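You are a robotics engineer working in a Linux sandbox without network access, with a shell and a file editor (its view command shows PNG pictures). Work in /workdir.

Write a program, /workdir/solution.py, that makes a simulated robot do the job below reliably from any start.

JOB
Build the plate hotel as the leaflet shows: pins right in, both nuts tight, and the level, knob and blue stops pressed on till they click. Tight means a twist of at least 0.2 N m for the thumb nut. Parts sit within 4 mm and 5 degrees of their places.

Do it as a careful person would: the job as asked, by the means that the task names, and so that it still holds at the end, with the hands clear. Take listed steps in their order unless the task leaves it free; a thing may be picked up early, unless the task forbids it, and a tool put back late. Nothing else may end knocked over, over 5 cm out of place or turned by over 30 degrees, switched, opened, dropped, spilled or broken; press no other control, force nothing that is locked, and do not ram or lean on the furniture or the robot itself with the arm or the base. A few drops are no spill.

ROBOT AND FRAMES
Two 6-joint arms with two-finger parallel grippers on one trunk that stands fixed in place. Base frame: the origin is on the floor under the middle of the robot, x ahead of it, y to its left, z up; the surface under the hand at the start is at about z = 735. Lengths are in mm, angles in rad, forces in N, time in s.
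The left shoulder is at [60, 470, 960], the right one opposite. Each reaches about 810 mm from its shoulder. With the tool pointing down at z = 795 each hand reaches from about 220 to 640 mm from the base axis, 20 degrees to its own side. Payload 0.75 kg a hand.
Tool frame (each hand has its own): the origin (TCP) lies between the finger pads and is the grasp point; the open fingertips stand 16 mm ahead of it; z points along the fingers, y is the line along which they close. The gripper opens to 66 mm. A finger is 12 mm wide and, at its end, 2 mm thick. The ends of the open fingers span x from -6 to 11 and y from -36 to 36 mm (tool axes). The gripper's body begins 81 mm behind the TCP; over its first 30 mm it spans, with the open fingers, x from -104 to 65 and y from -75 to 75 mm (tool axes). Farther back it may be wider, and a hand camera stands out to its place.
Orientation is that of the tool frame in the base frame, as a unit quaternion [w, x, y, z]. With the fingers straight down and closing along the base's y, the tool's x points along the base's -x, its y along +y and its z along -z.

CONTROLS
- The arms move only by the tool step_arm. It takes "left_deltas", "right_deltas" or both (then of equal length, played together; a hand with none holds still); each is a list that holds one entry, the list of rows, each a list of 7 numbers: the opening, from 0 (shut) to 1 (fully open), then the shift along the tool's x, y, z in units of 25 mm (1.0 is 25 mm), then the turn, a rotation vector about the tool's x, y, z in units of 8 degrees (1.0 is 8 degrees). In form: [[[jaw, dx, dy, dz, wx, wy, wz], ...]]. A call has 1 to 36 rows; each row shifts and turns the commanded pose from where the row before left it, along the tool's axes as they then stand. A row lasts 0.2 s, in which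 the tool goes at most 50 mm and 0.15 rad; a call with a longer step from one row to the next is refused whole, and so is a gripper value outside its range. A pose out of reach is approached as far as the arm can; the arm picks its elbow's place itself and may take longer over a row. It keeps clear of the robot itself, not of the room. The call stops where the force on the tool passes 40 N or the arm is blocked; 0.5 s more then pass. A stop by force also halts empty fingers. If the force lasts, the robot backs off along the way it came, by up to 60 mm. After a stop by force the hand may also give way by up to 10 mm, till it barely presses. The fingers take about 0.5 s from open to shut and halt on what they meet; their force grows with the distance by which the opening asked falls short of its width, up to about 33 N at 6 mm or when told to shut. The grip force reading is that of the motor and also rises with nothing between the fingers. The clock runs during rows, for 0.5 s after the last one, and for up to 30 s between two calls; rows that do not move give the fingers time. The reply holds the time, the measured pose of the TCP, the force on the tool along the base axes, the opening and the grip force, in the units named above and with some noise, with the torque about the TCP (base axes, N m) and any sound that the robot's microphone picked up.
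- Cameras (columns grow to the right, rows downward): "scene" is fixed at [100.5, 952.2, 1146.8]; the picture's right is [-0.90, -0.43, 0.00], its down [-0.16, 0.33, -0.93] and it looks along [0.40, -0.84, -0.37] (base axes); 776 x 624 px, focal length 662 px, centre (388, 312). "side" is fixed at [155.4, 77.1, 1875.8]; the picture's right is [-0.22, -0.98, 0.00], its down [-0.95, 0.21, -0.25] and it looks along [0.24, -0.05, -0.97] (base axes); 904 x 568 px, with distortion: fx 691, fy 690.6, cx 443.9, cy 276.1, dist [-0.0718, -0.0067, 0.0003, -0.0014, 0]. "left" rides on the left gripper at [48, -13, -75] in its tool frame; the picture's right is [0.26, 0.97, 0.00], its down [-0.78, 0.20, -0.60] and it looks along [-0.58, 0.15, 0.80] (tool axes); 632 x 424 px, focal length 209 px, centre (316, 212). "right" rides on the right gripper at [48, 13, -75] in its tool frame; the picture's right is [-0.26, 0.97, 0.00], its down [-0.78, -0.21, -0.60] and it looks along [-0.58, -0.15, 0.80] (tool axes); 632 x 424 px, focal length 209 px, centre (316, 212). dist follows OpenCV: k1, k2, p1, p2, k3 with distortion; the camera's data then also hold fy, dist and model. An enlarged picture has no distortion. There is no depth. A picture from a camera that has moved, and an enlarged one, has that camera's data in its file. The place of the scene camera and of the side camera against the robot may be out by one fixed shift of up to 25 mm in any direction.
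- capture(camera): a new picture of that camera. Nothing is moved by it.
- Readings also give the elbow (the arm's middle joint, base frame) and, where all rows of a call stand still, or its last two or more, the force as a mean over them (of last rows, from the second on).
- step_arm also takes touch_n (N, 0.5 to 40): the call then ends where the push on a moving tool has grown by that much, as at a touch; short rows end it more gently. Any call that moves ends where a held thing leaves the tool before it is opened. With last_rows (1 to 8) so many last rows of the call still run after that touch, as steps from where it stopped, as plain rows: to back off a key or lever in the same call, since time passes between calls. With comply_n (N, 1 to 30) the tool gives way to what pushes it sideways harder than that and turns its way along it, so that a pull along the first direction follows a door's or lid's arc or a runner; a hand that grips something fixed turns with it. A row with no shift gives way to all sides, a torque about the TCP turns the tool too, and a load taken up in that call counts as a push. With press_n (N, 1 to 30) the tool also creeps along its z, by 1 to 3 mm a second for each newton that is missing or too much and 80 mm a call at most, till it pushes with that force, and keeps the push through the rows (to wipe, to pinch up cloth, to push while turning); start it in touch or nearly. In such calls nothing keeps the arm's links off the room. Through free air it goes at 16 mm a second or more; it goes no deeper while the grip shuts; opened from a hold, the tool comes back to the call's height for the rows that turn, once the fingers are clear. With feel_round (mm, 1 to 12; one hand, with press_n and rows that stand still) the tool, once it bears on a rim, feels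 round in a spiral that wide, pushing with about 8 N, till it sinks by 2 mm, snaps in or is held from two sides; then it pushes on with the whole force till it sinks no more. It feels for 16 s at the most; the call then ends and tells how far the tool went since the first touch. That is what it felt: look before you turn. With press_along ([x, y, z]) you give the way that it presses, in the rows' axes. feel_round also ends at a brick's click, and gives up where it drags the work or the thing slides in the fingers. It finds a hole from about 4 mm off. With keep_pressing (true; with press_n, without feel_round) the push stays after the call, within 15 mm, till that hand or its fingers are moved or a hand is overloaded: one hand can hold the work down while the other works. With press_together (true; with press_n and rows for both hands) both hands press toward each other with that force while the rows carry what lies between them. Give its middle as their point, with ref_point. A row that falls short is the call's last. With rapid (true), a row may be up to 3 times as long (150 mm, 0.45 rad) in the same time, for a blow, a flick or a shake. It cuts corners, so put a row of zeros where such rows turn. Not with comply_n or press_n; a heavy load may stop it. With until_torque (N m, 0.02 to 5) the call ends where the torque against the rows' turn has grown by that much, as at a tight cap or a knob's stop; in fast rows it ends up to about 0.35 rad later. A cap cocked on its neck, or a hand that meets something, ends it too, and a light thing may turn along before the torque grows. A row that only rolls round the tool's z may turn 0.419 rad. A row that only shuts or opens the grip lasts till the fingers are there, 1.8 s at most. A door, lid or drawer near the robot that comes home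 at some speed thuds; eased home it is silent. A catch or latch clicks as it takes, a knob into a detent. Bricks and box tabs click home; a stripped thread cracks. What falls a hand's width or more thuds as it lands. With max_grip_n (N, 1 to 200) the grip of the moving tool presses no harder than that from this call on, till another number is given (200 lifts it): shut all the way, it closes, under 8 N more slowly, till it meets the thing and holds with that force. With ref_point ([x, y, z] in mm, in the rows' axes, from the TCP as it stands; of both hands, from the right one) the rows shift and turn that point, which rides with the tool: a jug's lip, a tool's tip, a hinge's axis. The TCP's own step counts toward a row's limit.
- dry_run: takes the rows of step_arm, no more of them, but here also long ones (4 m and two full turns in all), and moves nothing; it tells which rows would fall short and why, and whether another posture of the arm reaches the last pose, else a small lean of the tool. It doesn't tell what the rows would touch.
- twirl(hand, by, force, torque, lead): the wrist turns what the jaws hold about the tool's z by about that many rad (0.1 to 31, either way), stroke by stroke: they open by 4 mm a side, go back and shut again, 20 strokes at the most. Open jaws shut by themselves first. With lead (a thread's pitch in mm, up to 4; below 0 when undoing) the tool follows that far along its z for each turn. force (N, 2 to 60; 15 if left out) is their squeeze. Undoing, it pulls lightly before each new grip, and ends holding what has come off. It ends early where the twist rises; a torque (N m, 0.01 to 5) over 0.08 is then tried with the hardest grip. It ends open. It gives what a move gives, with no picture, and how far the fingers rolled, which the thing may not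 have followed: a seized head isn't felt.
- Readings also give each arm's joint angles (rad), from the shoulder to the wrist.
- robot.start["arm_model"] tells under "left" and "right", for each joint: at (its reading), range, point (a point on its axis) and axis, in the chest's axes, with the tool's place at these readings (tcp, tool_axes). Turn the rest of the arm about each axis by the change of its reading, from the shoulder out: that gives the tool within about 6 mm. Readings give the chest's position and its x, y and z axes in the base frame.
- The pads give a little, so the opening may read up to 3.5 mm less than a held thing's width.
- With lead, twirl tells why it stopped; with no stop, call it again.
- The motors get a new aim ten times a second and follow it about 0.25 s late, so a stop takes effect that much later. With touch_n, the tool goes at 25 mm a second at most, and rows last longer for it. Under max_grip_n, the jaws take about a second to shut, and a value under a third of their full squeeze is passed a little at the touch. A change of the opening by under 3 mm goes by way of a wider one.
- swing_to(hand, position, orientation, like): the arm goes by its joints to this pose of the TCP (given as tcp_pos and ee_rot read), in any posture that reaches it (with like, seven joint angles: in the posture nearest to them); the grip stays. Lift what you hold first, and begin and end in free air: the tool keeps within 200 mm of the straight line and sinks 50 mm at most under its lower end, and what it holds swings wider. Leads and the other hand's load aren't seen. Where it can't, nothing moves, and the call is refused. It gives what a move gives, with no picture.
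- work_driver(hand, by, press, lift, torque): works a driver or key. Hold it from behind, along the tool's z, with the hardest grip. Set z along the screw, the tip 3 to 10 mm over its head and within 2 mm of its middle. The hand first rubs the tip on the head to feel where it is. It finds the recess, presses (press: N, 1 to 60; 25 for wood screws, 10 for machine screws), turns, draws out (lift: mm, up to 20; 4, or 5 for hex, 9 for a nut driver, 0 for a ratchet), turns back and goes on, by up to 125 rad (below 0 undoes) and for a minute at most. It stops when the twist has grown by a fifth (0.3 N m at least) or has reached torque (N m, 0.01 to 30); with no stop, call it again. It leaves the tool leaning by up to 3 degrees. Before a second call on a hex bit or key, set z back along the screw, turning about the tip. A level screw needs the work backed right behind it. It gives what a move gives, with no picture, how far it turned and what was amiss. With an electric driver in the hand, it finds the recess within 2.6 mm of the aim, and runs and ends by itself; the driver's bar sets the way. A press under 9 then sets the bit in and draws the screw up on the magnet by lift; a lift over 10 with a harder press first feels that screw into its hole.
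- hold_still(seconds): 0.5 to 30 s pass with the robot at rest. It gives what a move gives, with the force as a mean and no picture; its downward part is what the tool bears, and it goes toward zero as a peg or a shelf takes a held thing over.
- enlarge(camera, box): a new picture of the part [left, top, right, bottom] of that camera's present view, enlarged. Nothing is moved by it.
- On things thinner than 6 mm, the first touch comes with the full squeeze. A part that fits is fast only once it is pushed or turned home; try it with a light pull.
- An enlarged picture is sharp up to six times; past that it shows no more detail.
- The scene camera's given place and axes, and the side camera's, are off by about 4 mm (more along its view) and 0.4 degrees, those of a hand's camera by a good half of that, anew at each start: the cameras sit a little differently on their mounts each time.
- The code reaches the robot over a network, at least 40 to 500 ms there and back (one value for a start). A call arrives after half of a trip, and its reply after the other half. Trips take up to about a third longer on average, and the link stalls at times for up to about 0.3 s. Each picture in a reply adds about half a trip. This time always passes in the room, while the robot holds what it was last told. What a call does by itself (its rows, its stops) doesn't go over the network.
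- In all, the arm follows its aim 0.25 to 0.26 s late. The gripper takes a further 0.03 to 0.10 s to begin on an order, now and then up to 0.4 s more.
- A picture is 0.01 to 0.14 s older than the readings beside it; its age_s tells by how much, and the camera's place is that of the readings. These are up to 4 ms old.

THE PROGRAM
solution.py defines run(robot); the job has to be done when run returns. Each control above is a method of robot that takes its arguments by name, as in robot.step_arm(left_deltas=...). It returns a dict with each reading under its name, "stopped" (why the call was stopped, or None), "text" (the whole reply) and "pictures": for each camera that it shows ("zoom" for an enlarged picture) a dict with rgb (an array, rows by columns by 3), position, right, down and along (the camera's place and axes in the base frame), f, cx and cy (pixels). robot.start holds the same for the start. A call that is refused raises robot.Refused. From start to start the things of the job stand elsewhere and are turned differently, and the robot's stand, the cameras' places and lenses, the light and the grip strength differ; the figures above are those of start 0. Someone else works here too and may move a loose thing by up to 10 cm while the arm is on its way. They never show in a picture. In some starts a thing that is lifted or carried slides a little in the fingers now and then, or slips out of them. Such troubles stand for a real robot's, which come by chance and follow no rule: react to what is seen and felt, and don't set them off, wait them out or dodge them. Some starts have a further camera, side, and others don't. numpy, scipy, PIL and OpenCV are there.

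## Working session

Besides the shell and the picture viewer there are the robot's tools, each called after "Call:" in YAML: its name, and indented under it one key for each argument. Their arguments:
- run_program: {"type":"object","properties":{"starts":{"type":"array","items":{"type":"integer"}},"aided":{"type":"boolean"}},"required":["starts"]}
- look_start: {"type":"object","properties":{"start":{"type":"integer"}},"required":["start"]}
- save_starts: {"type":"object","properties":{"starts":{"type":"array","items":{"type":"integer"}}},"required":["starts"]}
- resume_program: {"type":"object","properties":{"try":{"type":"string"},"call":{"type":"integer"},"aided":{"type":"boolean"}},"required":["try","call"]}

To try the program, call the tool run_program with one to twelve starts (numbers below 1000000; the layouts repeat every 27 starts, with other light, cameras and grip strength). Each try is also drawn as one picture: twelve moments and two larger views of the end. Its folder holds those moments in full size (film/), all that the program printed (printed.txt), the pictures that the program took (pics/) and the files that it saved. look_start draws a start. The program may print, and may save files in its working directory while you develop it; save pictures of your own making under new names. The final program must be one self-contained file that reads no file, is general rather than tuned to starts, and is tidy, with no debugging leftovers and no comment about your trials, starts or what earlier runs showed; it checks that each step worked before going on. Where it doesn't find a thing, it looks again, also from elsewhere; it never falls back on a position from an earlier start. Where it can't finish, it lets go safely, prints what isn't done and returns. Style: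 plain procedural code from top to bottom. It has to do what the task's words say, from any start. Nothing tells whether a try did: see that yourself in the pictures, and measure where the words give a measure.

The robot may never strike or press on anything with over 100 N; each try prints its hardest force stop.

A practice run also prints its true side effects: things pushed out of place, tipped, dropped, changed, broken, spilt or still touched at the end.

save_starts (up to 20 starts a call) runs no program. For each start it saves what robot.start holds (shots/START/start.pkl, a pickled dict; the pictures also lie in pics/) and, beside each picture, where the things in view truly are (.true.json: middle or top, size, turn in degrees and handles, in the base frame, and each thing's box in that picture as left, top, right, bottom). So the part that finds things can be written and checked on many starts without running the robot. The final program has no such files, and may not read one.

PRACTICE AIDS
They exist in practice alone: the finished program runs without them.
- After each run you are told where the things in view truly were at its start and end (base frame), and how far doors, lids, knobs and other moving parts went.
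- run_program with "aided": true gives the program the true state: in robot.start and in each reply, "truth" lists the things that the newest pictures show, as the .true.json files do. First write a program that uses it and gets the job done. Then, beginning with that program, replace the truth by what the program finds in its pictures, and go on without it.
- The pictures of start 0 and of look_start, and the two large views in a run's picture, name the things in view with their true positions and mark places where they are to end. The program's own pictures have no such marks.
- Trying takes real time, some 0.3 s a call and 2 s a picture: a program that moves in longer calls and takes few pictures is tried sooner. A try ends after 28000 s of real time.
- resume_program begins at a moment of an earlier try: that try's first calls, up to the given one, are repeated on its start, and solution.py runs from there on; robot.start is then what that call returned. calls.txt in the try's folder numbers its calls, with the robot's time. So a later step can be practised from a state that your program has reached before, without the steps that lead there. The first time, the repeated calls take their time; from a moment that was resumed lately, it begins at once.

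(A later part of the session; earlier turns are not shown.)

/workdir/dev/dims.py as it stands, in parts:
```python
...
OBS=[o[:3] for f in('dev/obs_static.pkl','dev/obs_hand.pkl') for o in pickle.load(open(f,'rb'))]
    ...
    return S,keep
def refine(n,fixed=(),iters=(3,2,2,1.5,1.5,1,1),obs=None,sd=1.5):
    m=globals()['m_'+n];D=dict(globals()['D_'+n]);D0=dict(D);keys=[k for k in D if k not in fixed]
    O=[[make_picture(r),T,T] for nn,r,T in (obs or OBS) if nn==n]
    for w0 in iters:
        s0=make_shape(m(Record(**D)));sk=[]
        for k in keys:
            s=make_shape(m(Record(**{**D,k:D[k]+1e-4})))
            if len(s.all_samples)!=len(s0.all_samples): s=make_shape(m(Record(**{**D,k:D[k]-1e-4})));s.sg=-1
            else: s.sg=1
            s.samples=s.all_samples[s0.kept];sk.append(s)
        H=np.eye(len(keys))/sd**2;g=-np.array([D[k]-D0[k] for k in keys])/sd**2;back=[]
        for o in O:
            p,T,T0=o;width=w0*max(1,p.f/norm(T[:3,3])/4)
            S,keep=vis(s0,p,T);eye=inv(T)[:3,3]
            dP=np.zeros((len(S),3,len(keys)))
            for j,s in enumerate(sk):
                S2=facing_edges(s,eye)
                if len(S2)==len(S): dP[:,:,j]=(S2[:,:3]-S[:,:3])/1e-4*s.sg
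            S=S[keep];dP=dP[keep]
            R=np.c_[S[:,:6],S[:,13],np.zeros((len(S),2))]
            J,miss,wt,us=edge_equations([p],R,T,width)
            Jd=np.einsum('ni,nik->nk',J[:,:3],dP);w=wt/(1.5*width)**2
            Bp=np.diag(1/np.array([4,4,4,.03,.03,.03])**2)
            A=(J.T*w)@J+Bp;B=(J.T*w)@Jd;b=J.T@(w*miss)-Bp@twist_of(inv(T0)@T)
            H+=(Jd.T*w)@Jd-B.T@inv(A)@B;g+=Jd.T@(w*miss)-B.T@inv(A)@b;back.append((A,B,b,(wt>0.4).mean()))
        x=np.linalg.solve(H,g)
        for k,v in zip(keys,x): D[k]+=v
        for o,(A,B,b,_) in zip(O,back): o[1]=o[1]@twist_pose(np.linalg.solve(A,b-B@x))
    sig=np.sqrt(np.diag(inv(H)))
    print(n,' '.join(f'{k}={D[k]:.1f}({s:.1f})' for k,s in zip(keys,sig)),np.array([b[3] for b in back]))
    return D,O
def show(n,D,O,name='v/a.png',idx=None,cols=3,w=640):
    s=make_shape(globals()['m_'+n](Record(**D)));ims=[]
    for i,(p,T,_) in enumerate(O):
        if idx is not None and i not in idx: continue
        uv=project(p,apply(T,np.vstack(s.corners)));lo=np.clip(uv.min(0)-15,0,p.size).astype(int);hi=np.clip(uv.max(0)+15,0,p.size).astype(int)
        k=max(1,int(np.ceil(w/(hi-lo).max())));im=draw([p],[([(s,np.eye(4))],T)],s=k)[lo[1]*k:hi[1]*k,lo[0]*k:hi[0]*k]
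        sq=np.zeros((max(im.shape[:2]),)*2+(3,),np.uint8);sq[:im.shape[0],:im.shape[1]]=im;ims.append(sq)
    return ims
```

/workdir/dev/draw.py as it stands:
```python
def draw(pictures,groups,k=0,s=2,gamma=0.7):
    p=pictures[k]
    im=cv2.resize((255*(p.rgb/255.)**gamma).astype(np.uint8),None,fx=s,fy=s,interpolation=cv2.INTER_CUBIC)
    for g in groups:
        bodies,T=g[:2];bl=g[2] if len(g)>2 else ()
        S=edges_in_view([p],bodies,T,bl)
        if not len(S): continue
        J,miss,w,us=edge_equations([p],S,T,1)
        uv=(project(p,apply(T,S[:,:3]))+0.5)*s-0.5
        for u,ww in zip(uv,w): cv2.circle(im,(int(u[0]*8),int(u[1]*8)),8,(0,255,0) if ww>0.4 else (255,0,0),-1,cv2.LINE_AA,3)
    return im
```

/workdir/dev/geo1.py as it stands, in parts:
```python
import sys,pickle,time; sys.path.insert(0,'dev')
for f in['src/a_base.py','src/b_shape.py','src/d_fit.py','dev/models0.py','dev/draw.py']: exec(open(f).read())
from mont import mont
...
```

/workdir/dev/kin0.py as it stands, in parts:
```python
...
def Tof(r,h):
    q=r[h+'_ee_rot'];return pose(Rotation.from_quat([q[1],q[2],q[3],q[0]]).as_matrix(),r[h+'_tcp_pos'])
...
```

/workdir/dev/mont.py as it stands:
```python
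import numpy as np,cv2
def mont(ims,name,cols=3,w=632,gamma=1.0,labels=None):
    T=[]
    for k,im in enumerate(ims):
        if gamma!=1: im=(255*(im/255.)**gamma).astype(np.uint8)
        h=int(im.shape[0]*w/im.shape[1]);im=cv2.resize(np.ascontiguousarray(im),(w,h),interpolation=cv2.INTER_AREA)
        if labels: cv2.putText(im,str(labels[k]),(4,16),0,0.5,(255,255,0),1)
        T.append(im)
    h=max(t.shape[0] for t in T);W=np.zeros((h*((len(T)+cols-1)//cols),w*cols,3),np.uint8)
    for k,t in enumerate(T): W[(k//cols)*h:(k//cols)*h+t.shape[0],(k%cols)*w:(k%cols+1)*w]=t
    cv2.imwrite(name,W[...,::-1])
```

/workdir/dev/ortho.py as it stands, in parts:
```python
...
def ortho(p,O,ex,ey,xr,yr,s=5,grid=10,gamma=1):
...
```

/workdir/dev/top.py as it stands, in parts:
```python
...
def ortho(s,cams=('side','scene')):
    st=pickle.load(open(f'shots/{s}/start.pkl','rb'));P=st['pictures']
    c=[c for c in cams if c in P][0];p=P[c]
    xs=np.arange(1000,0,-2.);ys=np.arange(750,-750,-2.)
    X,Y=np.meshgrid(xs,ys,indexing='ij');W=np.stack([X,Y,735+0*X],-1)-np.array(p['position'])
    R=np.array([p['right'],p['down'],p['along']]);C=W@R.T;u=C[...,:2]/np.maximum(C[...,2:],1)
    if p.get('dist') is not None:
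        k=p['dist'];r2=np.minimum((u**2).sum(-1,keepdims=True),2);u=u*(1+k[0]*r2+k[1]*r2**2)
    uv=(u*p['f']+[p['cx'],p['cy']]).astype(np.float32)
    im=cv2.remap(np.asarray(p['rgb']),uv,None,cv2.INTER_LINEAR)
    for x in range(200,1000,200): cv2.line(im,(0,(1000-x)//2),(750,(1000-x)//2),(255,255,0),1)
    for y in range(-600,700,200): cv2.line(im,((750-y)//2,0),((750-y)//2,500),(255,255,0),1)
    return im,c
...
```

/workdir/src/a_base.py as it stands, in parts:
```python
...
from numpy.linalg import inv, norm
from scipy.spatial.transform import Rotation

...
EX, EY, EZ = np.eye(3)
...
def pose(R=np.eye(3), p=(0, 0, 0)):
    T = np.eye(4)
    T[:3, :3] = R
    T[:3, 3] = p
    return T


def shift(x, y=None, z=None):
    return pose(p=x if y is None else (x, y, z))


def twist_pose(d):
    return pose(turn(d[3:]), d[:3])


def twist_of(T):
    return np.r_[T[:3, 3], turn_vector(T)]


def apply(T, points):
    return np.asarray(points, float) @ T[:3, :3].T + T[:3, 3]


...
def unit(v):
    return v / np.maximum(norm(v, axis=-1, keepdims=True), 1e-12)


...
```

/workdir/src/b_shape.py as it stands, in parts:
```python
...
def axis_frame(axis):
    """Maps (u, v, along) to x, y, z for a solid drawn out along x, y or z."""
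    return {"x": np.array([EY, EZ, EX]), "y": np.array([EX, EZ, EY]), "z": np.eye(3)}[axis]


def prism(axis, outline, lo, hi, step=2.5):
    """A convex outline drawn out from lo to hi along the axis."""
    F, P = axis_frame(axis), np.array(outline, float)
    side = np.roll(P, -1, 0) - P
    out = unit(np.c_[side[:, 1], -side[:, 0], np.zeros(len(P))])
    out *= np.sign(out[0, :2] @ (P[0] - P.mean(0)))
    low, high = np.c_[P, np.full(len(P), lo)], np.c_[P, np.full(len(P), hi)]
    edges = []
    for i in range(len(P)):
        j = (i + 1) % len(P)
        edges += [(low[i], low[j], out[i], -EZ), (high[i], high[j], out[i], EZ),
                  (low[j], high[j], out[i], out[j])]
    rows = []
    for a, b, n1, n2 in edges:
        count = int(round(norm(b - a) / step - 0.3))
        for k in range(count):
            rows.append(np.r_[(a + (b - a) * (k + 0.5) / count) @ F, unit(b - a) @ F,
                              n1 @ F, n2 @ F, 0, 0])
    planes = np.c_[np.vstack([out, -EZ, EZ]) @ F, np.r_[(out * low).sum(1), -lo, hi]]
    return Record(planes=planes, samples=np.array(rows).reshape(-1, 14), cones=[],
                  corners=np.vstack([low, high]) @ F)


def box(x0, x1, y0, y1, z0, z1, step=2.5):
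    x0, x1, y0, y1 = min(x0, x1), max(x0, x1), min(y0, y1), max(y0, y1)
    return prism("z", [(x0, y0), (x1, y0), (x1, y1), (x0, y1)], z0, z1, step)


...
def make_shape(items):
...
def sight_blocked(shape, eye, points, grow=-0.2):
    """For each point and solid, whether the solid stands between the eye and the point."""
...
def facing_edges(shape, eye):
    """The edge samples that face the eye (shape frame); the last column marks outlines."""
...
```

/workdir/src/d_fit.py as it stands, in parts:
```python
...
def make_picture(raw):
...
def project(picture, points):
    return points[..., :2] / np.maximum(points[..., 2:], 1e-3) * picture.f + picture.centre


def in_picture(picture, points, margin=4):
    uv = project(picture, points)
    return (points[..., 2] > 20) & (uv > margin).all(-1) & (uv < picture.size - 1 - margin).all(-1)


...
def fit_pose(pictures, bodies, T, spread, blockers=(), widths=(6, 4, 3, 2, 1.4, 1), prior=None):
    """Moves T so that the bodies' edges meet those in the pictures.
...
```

View /workdir/v/a.png

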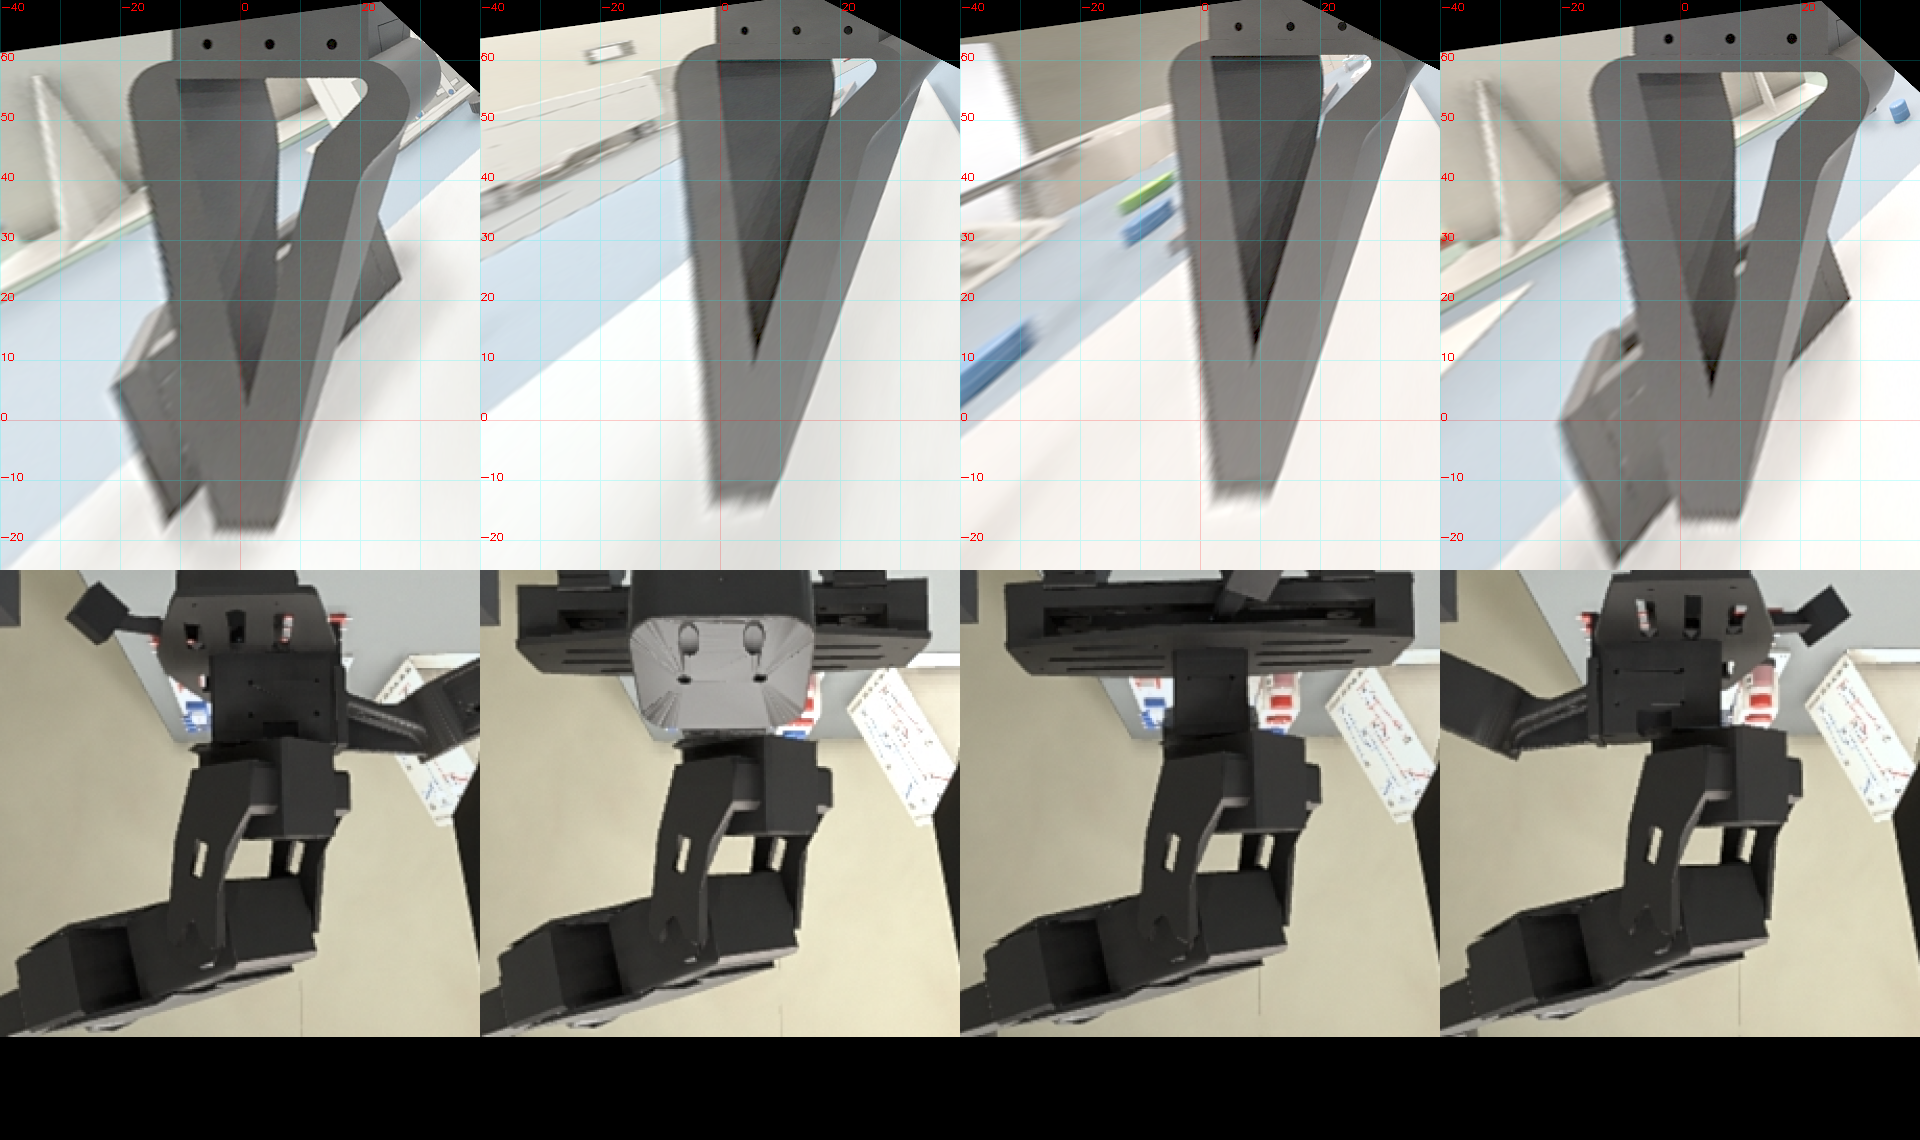

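```bash
cd /workdir && python - <<'E'
s=open('src/b_shape.py').read()
i=s.index("def prism(");j=s.index("def box(")
s=s[:i]+'''def hull(corners, step=2.5):
    """The convex solid with these corners."""
    corners = np.array(corners, float)
    skin = ConvexHull(corners)
    planes, rows = skin.equations * [1, 1, 1, -1], []
    for i, k in itertools.product(range(len(planes)), range(3)):
        j = skin.neighbors[i, k]
        n1, n2 = planes[i, :3], planes[j, :3]
        if i < j and n1 @ n2 < 0.9999:
            a, b = corners[np.delete(skin.simplices[i], k)]
            count = int(round(norm(b - a) / step - 0.3))
            rows += [np.r_[a + (b - a) * (m + 0.5) / count, unit(b - a), n1, n2, 0, n1 @ n2 > 0.9]
                     for m in range(count)]
    return Record(planes=np.unique(planes.round(5), axis=0), samples=np.array(rows).reshape(-1, 14),
                  cones=[], corners=corners)


def prism(axis, outline, lo, hi, step=2.5):
    """A convex outline drawn out from lo to hi along the axis."""
    return hull(np.array([(*p, h) for p in outline for h in (lo, hi)]) @ axis_frame(axis), step)


'''+s[j:]
open('src/b_shape.py','w').write(s)
s=open('src/a_base.py').read().replace("from scipy.spatial.transform","from scipy.spatial import ConvexHull\nfrom scipy.spatial.transform")
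open('src/a_base.py','w').write(s)
E
cat > /tmp/f.py <<'E'
import sys,pickle;sys.path.insert(0,'dev')
import numpy as np,cv2
from mont import mont
out,pics=pickle.load(open('runs/009_start3/log.pkl','rb'));ims=[]
for h,jaw,w,U,p,z in pics:
    if jaw in(1,.27):
        im=cv2.resize((255*np.clip(p['rgb']/110.,0,1)**0.8).astype(np.uint8)[120:],None,fx=1.5,fy=1.5,interpolation=cv2.INTER_CUBIC)
        for x in range(0,632,50): cv2.line(im,(int(x*1.5),0),(int(x*1.5),8),(255,0,0));cv2.putText(im,str(x),(int(x*1.5),20),0,0.4,(255,0,0))
        for y in range(150,424,50): cv2.line(im,(0,int((y-120)*1.5)),(8,int((y-120)*1.5)),(255,0,0));cv2.putText(im,str(y),(10,int((y-120)*1.5)),0,0.4,(255,0,0))
        ims.append(im)
mont(ims,'v/a.png',cols=2,w=948)
E
python /tmp/f.py
```

```text
(no output)
```

View /workdir/v/a.png

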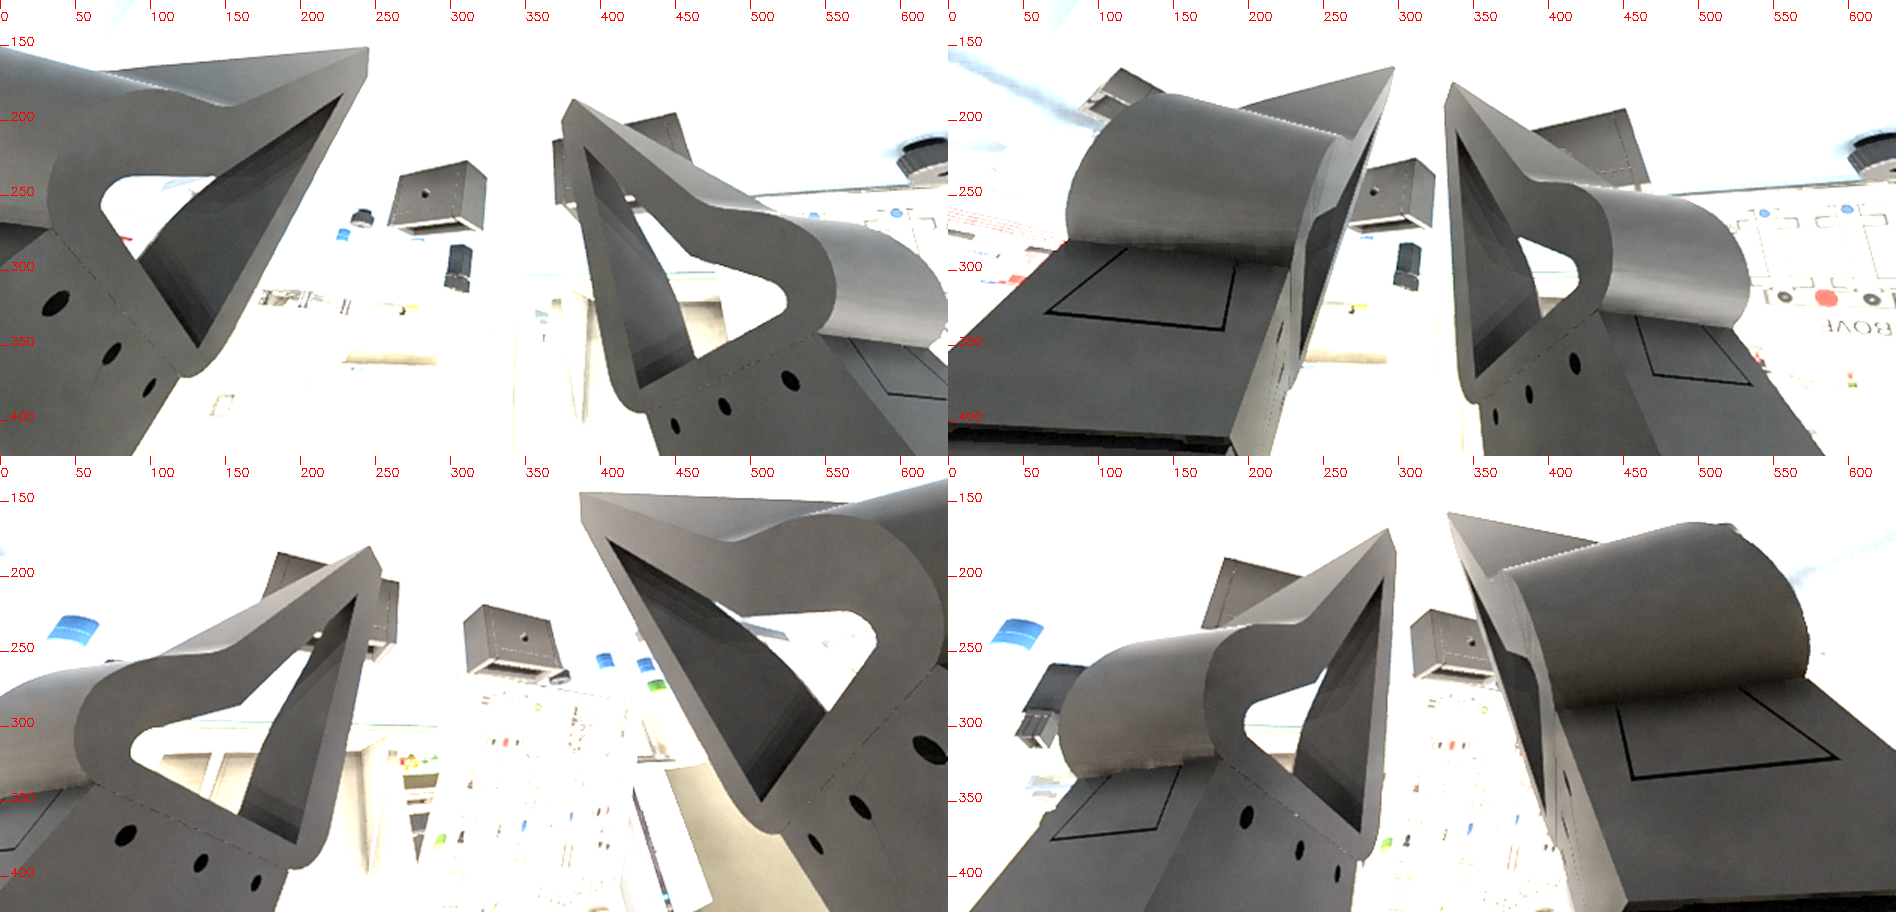

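```bash
cd /workdir && cat > /tmp/f2.py <<'E'
import sys,pickle;sys.path.insert(0,'dev')
for f in['src/a_base.py','src/b_shape.py','src/d_fit.py','dev/draw.py']: exec(open(f).read())
from scipy.optimize import least_squares
np.set_printoptions(precision=2,suppress=True,linewidth=200)
out,pics=pickle.load(open('runs/009_start3/log.pkl','rb'))
F={('left',1,-1):dict(A=(368,48),B=(368,76),H=(342,95),K=(200,347),S1=(56,303),S2=(112,353),S3=(150,388),J=(51,230),L=(180,376),N=(228,106)),
('left',1,1):dict(A=(572,100),B=(562,122),H=(585,147),K=(639,388),S1=(790,381),S2=(724,406),S3=(675,426),J=(820,335),L=(647,413),N=(708,205),M=(691,254)),
('left',.27,-1):dict(A=(1393,68),K=(1302,358),J=(1288,267),O=(1071,241)),
('left',.27,1):dict(A=(1452,84),B=(1445,106),H=(1457,137),K=(1476,377),S1=(1575,364),S2=(1529,395),S3=(1496,416),J=(1600,312),O=(1732,328),N=(1528,178),M=(1518,233)),
('right',1,-1):dict(A=(370,547),B=(381,571),H=(356,597),K=(297,844),S1=(126,835),S2=(201,863),S3=(256,882),J=(96,785),L=(290,870),N=(222,653),M=(240,705)),
('right',1,1):dict(A=(581,493),B=(581,520),H=(610,542),K=(762,801),S1=(929,750),S2=(860,807),S3=(815,844),N=(728,541)),
('right',.27,-1):dict(A=(1388,530),B=(1396,552),H=(1384,577),K=(1360,832),S1=(1246,816),S2=(1299,850),S3=(1337,873),J=(1221,758),O=(1086,779),N=(1308,623),M=(1320,680)),
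('right',.27,1):dict(A=(1449,513),J=(1562,710),O=(1808,678))}
N=dict(A=(7.5,0,16),B=(-2.5,0,16),H=(3,0,-4),K=(-8,0,-58),S1=(18,0,-63),S2=(7,0,-63),S3=(-3,0,-63),J=(24,0,-61),L=(-9,0,-61),O=(24,20,-61),N=(21,0,-42),M=(15,0,-46))
keys=list(N);P={(h,j):(w,U,make_picture(p)) for h,j,w,U,p,z in pics}
def res(x):
    X=dict(zip(keys,x[12:].reshape(-1,3)));r=[]
    for (h,j,s),d in F.items():
        w,U,p=P[h,j];M=inv(U)@p.pose;e=x[:6] if h=='left' else x[6:12];M=M@twist_pose(e)
        for k,uv in d.items():
            uv=np.array([(uv[0]%948+.5)/1.5-.5,(uv[1]%456+.5)/1.5-.5+120])
            r+=list((project(p,apply(inv(M),[X[k][0],s*(w/2+X[k][1]),X[k][2]]))-uv)/(4 if k in'NM' else 1))
    r+=list(x[:12]/np.tile([2.5]*3+[.004]*3,2))+[(X['A'][2]-16)/.3,(X['B'][2]-16)/.3,(X['A'][0]+X['B'][0]-5)/.5]
    return np.array(r)
r=least_squares(res,np.r_[np.zeros(12),np.ravel(list(N.values()))],loss='soft_l1')
print(np.std(r.fun),np.abs(r.fun).max(),r.x[:12].reshape(2,6)*[1,1,1,57,57,57])
for k,v in zip(keys,r.x[12:].reshape(-1,3)): print(k,v)
import ortho as O
from mont import mont
ims=[];MM={}
for h,j,w,U,p,z in pics:
    C=inv(U)@make_picture(p).pose@twist_pose(r.x[:6] if h=='left' else r.x[6:12]);MM[h]=C
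    p=dict(p,position=C[:3,3],right=C[:3,0],down=C[:3,1],along=C[:3,2])
    if j==1:
        s=1 if h=='left' else -1
        ims.append(O.ortho(p,s*w/2*EY,EX,-EZ,(-30,40),(-25,75),s=7,grid=10,gamma=0.45))
print(MM);pickle.dump(MM,open('/tmp/mm.pkl','wb'))
mont(ims,'v/a.png',cols=2,w=490)
E
python /tmp/f2.py
```

```text
0.7031791463859701 3.811894342715732 [[ 0.8  -0.3  -1.73 -0.04  0.08 -0.01]
 [-0.22  1.95  1.11  0.    0.01 -0.15]]
A [ 6.89  0.82 16.07]
B [-1.89  0.59 15.95]
H [ 1.33  2.08 -3.37]
K [-17.21   6.96 -55.6 ]
S1 [ 11.46   8.05 -62.11]
S2 [ -0.46   7.88 -62.15]
S3 [-12.13   7.61 -62.2 ]
J [ 18.34   8.26 -59.11]
L [-19.03   7.85 -59.07]
O [ 16.99  27.95 -58.49]
N [ 19.33   4.93 -39.5 ]
M [ 10.73   5.28 -43.81]
{'left': array([[  0.26,  -0.78,  -0.58,  49.28],
       [  0.97,   0.2 ,   0.15, -12.03],
       [ -0.  ,  -0.6 ,   0.8 , -76.15],
       [  0.  ,   0.  ,   0.  ,   1.  ]]), 'right': array([[ -0.25,  -0.78,  -0.58,  45.36],
       [  0.97,  -0.2 ,  -0.15,  11.66],
       [  0.  ,  -0.6 ,   0.8 , -75.01],
       [  0.  ,   0.  ,   0.  ,   1.  ]])}
```

View /workdir/v/a.png

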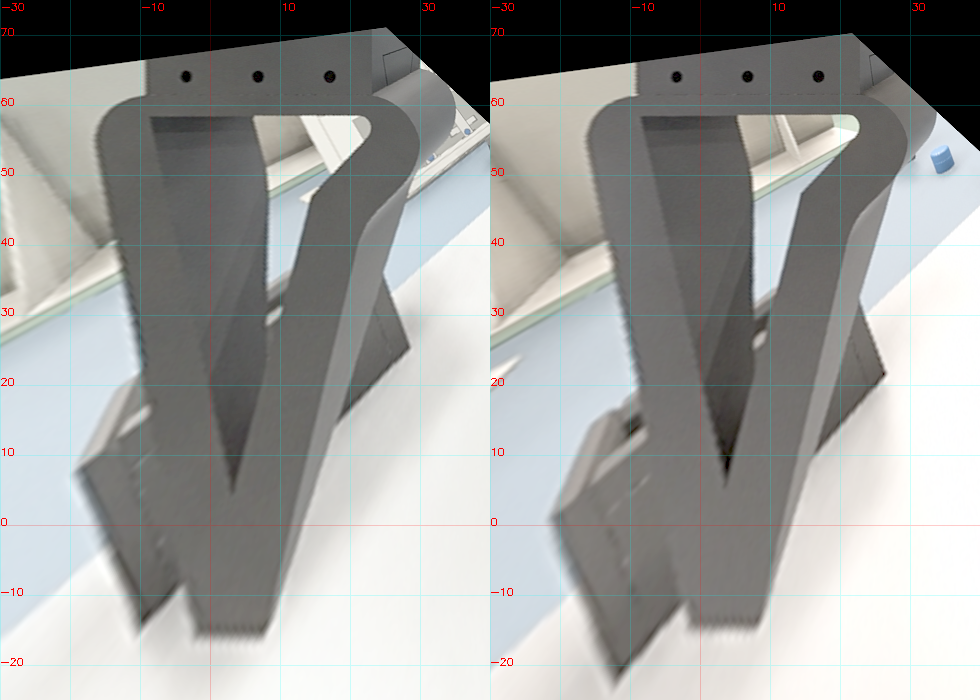

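```bash
cd /workdir && cat > /tmp/f3.py <<'E'
import sys,pickle;sys.path.insert(0,'dev')
for f in['src/a_base.py','src/b_shape.py','src/d_fit.py','dev/draw.py']: exec(open(f).read())
import ortho as O
from mont import mont
out,pics=pickle.load(open('runs/009_start3/log.pkl','rb'));MM=pickle.load(open('/tmp/mm.pkl','rb'));ims=[]
def inner(z): return 0.7+(16-z)*0.096
def finger(s):
    sec=lambda z,x0,x1,y:[(x,s*yy,z) for x in(x0,x1) for yy in(inner(z),y)]
    return make_shape([hull(sec(16,-2,7,2.6)+sec(-39.5,-19.5,19.3,24.5)),
      hull(sec(-39.5,-19.5,19.3,24.5)+sec(-47,-24,24.8,27.5)+sec(-52,-25.3,25.5,28)+sec(-56.5,-23.5,23.5,28)+sec(-59,-19,18.5,28)),
      box(-19,18,s*8,s*28,-78,-59)])
FS={s:finger(s) for s in(1,-1)}
for h,j,w,U,p,z in pics:
    C=MM[h];P=make_picture(p)
    if j in(1,.27):
        B=[(FS[s],shift(0,s*w/2,0)) for s in(1,-1)]
        ims.append(draw([P],[(B,inv(C))],gamma=0.5)[240:])
    p=dict(p,position=C[:3,3],right=C[:3,0],down=C[:3,1],along=C[:3,2])
    if j==1 and h=='left':
        o=O.ortho(p,(w/2+inner(0))*EY,EX,-EZ+0.096*EY,(-35,35),(-25,75),s=4.5,grid=10,gamma=0.45)
mont(ims,'/tmp/a.png',cols=2,w=840);a=cv2.imread('/tmp/a.png');b=np.zeros((a.shape[0],o.shape[1],3),np.uint8);b[:o.shape[0]]=o[...,::-1];cv2.imwrite('v/a.png',np.hstack([a,b]))
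E
python /tmp/f3.py
```

```text
(no output)
```

View /workdir/v/a.png

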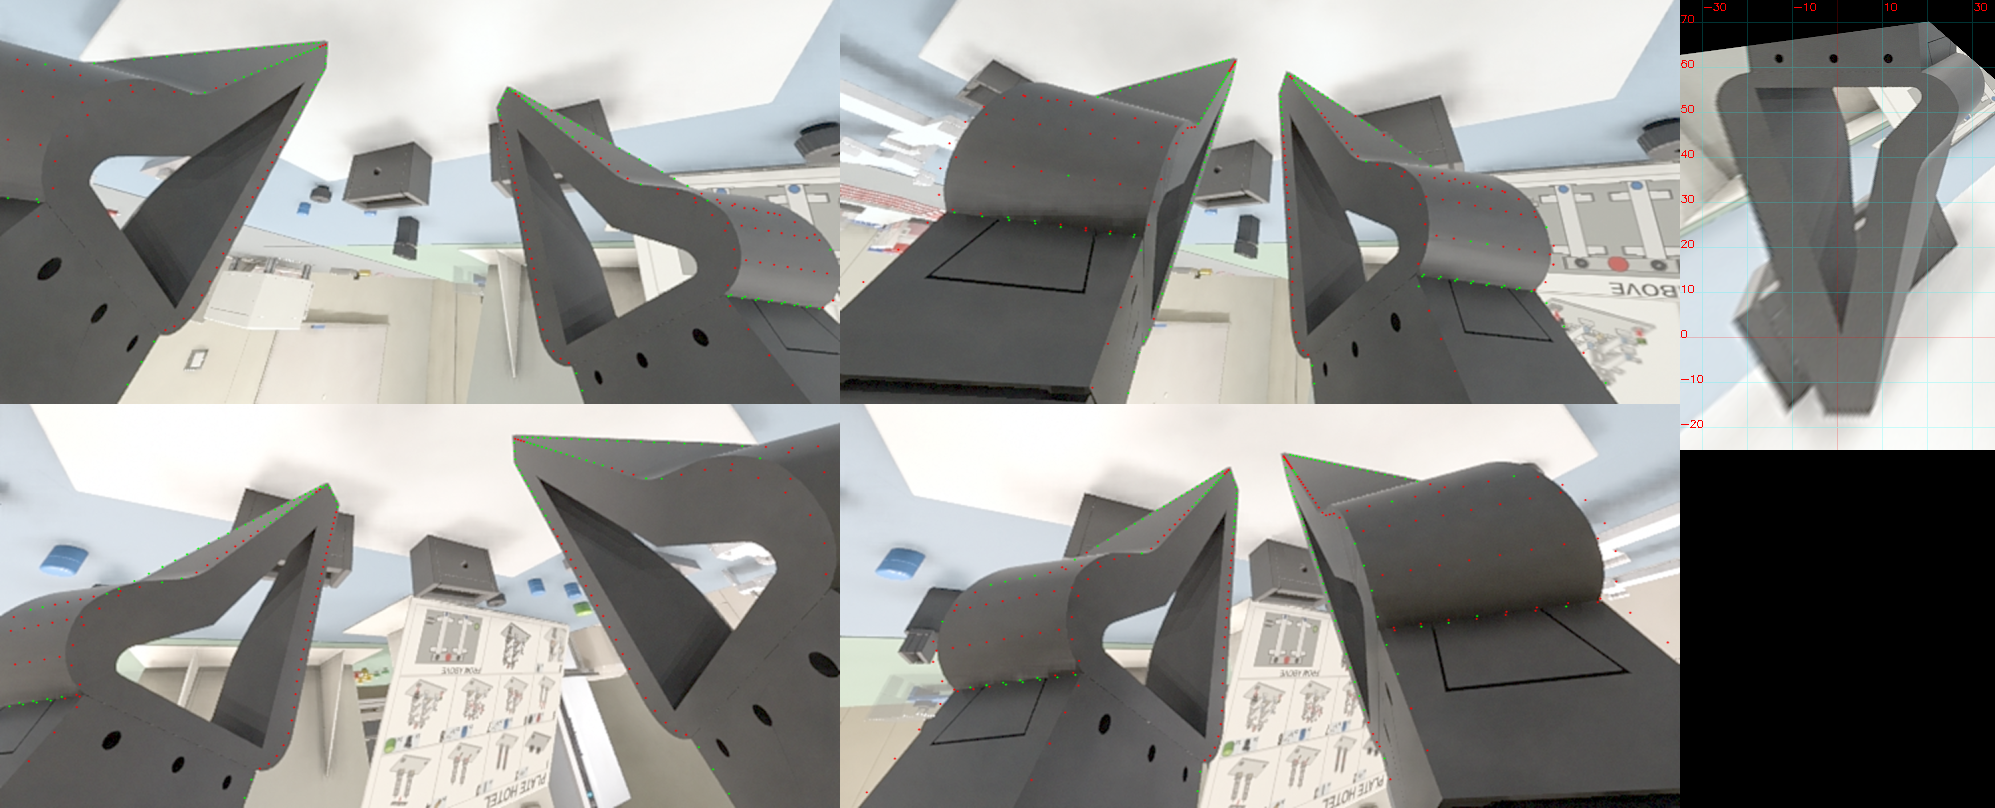

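```bash
cd /workdir && cat >> dev/models0.py <<'E'

def m_fingers(d):
    it=[]
    for s in(1,-1):
        inner=lambda z:d.y0+(16-z)*d.sl/100
        sec=lambda z,x0,x1,y:[(x,s*(33+yy),z) for x in(x0,x1) for yy in(inner(z),y)]
        knee=sec(-39.5,d.b1,d.f1,d.t1)
        it+=[hull(sec(d.zt,d.b0,d.f0,d.t0)+knee,1.),hull(knee+sec(-47,d.b2,d.f2,d.t2)+sec(-53,d.b3,d.f3,d.t2)+sec(-59,d.b4,d.f4,d.t2),3.),box(d.b5,d.f5,s*(33+d.y5),s*(33+d.t5),-78,-59,1.)]
    return it
D_fingers=dict(zt=16,y0=.7,sl=9.6,b0=-2,f0=7,t0=2.6,b1=-22,f1=19.3,t1=24.5,b2=-25,f2=24.8,t2=27,b3=-26,f3=26,b4=-21,f4=20,b5=-19,f5=18,y5=8,t5=27)
E
cat > /tmp/f4.py <<'E'
exec(open('dev/dims.py').read())
import kin0
obs=[];M0=[]
for s in range(2,14):
    st=pickle.load(open(f'shots/{s}/start.pkl','rb'))
    for h in('left','right'):
        raw=st['pictures'][h];p=make_picture(raw);M=inv(kin0.Tof(st,h))@p.pose
        r=fit_pose([p],[(make_shape(m_fingers(Record(**D_fingers))),np.eye(4))],inv(M),[2.5,2.5,2.5,.004,.004,.004],widths=(10,7,5,3,2,1.4))
        obs.append(('fingers',raw,r.pose));M0.append(M)
def vis(shape,p,T):
    eye=inv(T)[:3,3];S=facing_edges(shape,eye);X=apply(T,S[:,:3])
    own=sight_blocked(shape,eye,S[:,:3])
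    return S,in_picture(p,X)&~(own&(S[:,12:13]!=np.arange(own.shape[1]))).any(1)&(S[:,13]>0)
src=open('dev/dims.py').read();src=src[src.index('def refine'):src.index('def show')].replace("[4,4,4,.03,.03,.03]","[2,2,2,.004,.004,.004]").replace("O=[[make_picture(r),T,T] for nn,r,T in (obs or OBS) if nn==n]","O=[[make_picture(r),T,inv(M)] for (nn,r,T),M in zip(obs,M0)]").replace("if len(S2)==len(S):","if len(S2)==len(S) and np.abs(S2[:,:3]-S[:,:3]).max()<1e-3:")
exec(src)
D,O=refine('fingers',obs=obs,iters=(3,2,2,1.5,1,1,1))
E=np.array([twist_of(inv(o[1])@inv(M))*[1,1,1,57,57,57] for o,M in zip(O,M0)]);print(E.mean(0),E.std(0));print(E[2:4])
s=make_shape(m_fingers(Record(**D)))
mont([draw([o[0]],[([(s,np.eye(4))],o[1])],gamma=0.5)[240:] for o in O[:4]],'v/a.png',cols=2,w=900)
E
python /tmp/f4.py
```

```text
fingers zt=15.7(0.5) y0=0.0(0.3) sl=9.5(0.2) b0=-1.7(0.4) f0=7.8(0.4) t0=2.0(0.4) b1=-21.2(0.5) f1=19.2(0.3) t1=25.5(0.3) b2=-25.0(1.5) f2=26.9(0.3) t2=27.1(0.4) b3=-26.1(0.5) f3=26.1(0.4) b4=-21.7(0.5) f4=21.4(0.8) b5=-18.9(0.4) f5=18.9(0.3) y5=7.7(0.3) t5=26.1(0.4) [0.88 0.83 0.81 0.82 0.79 0.84 0.85 0.84 0.86 0.82 0.81 0.81 0.85 0.81 0.82 0.8  0.76 0.82 0.78 0.8  0.81 0.81 0.79 0.82]
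[-0.41 -0.31  0.03  0.03  0.01 -0.01] [1.88 1.58 2.33 0.14 0.13 0.13]
[[ 1.7   0.92 -1.22 -0.16 -0.06 -0.05]
 [-1.82 -0.79  0.02  0.22 -0.07  0.14]]
```

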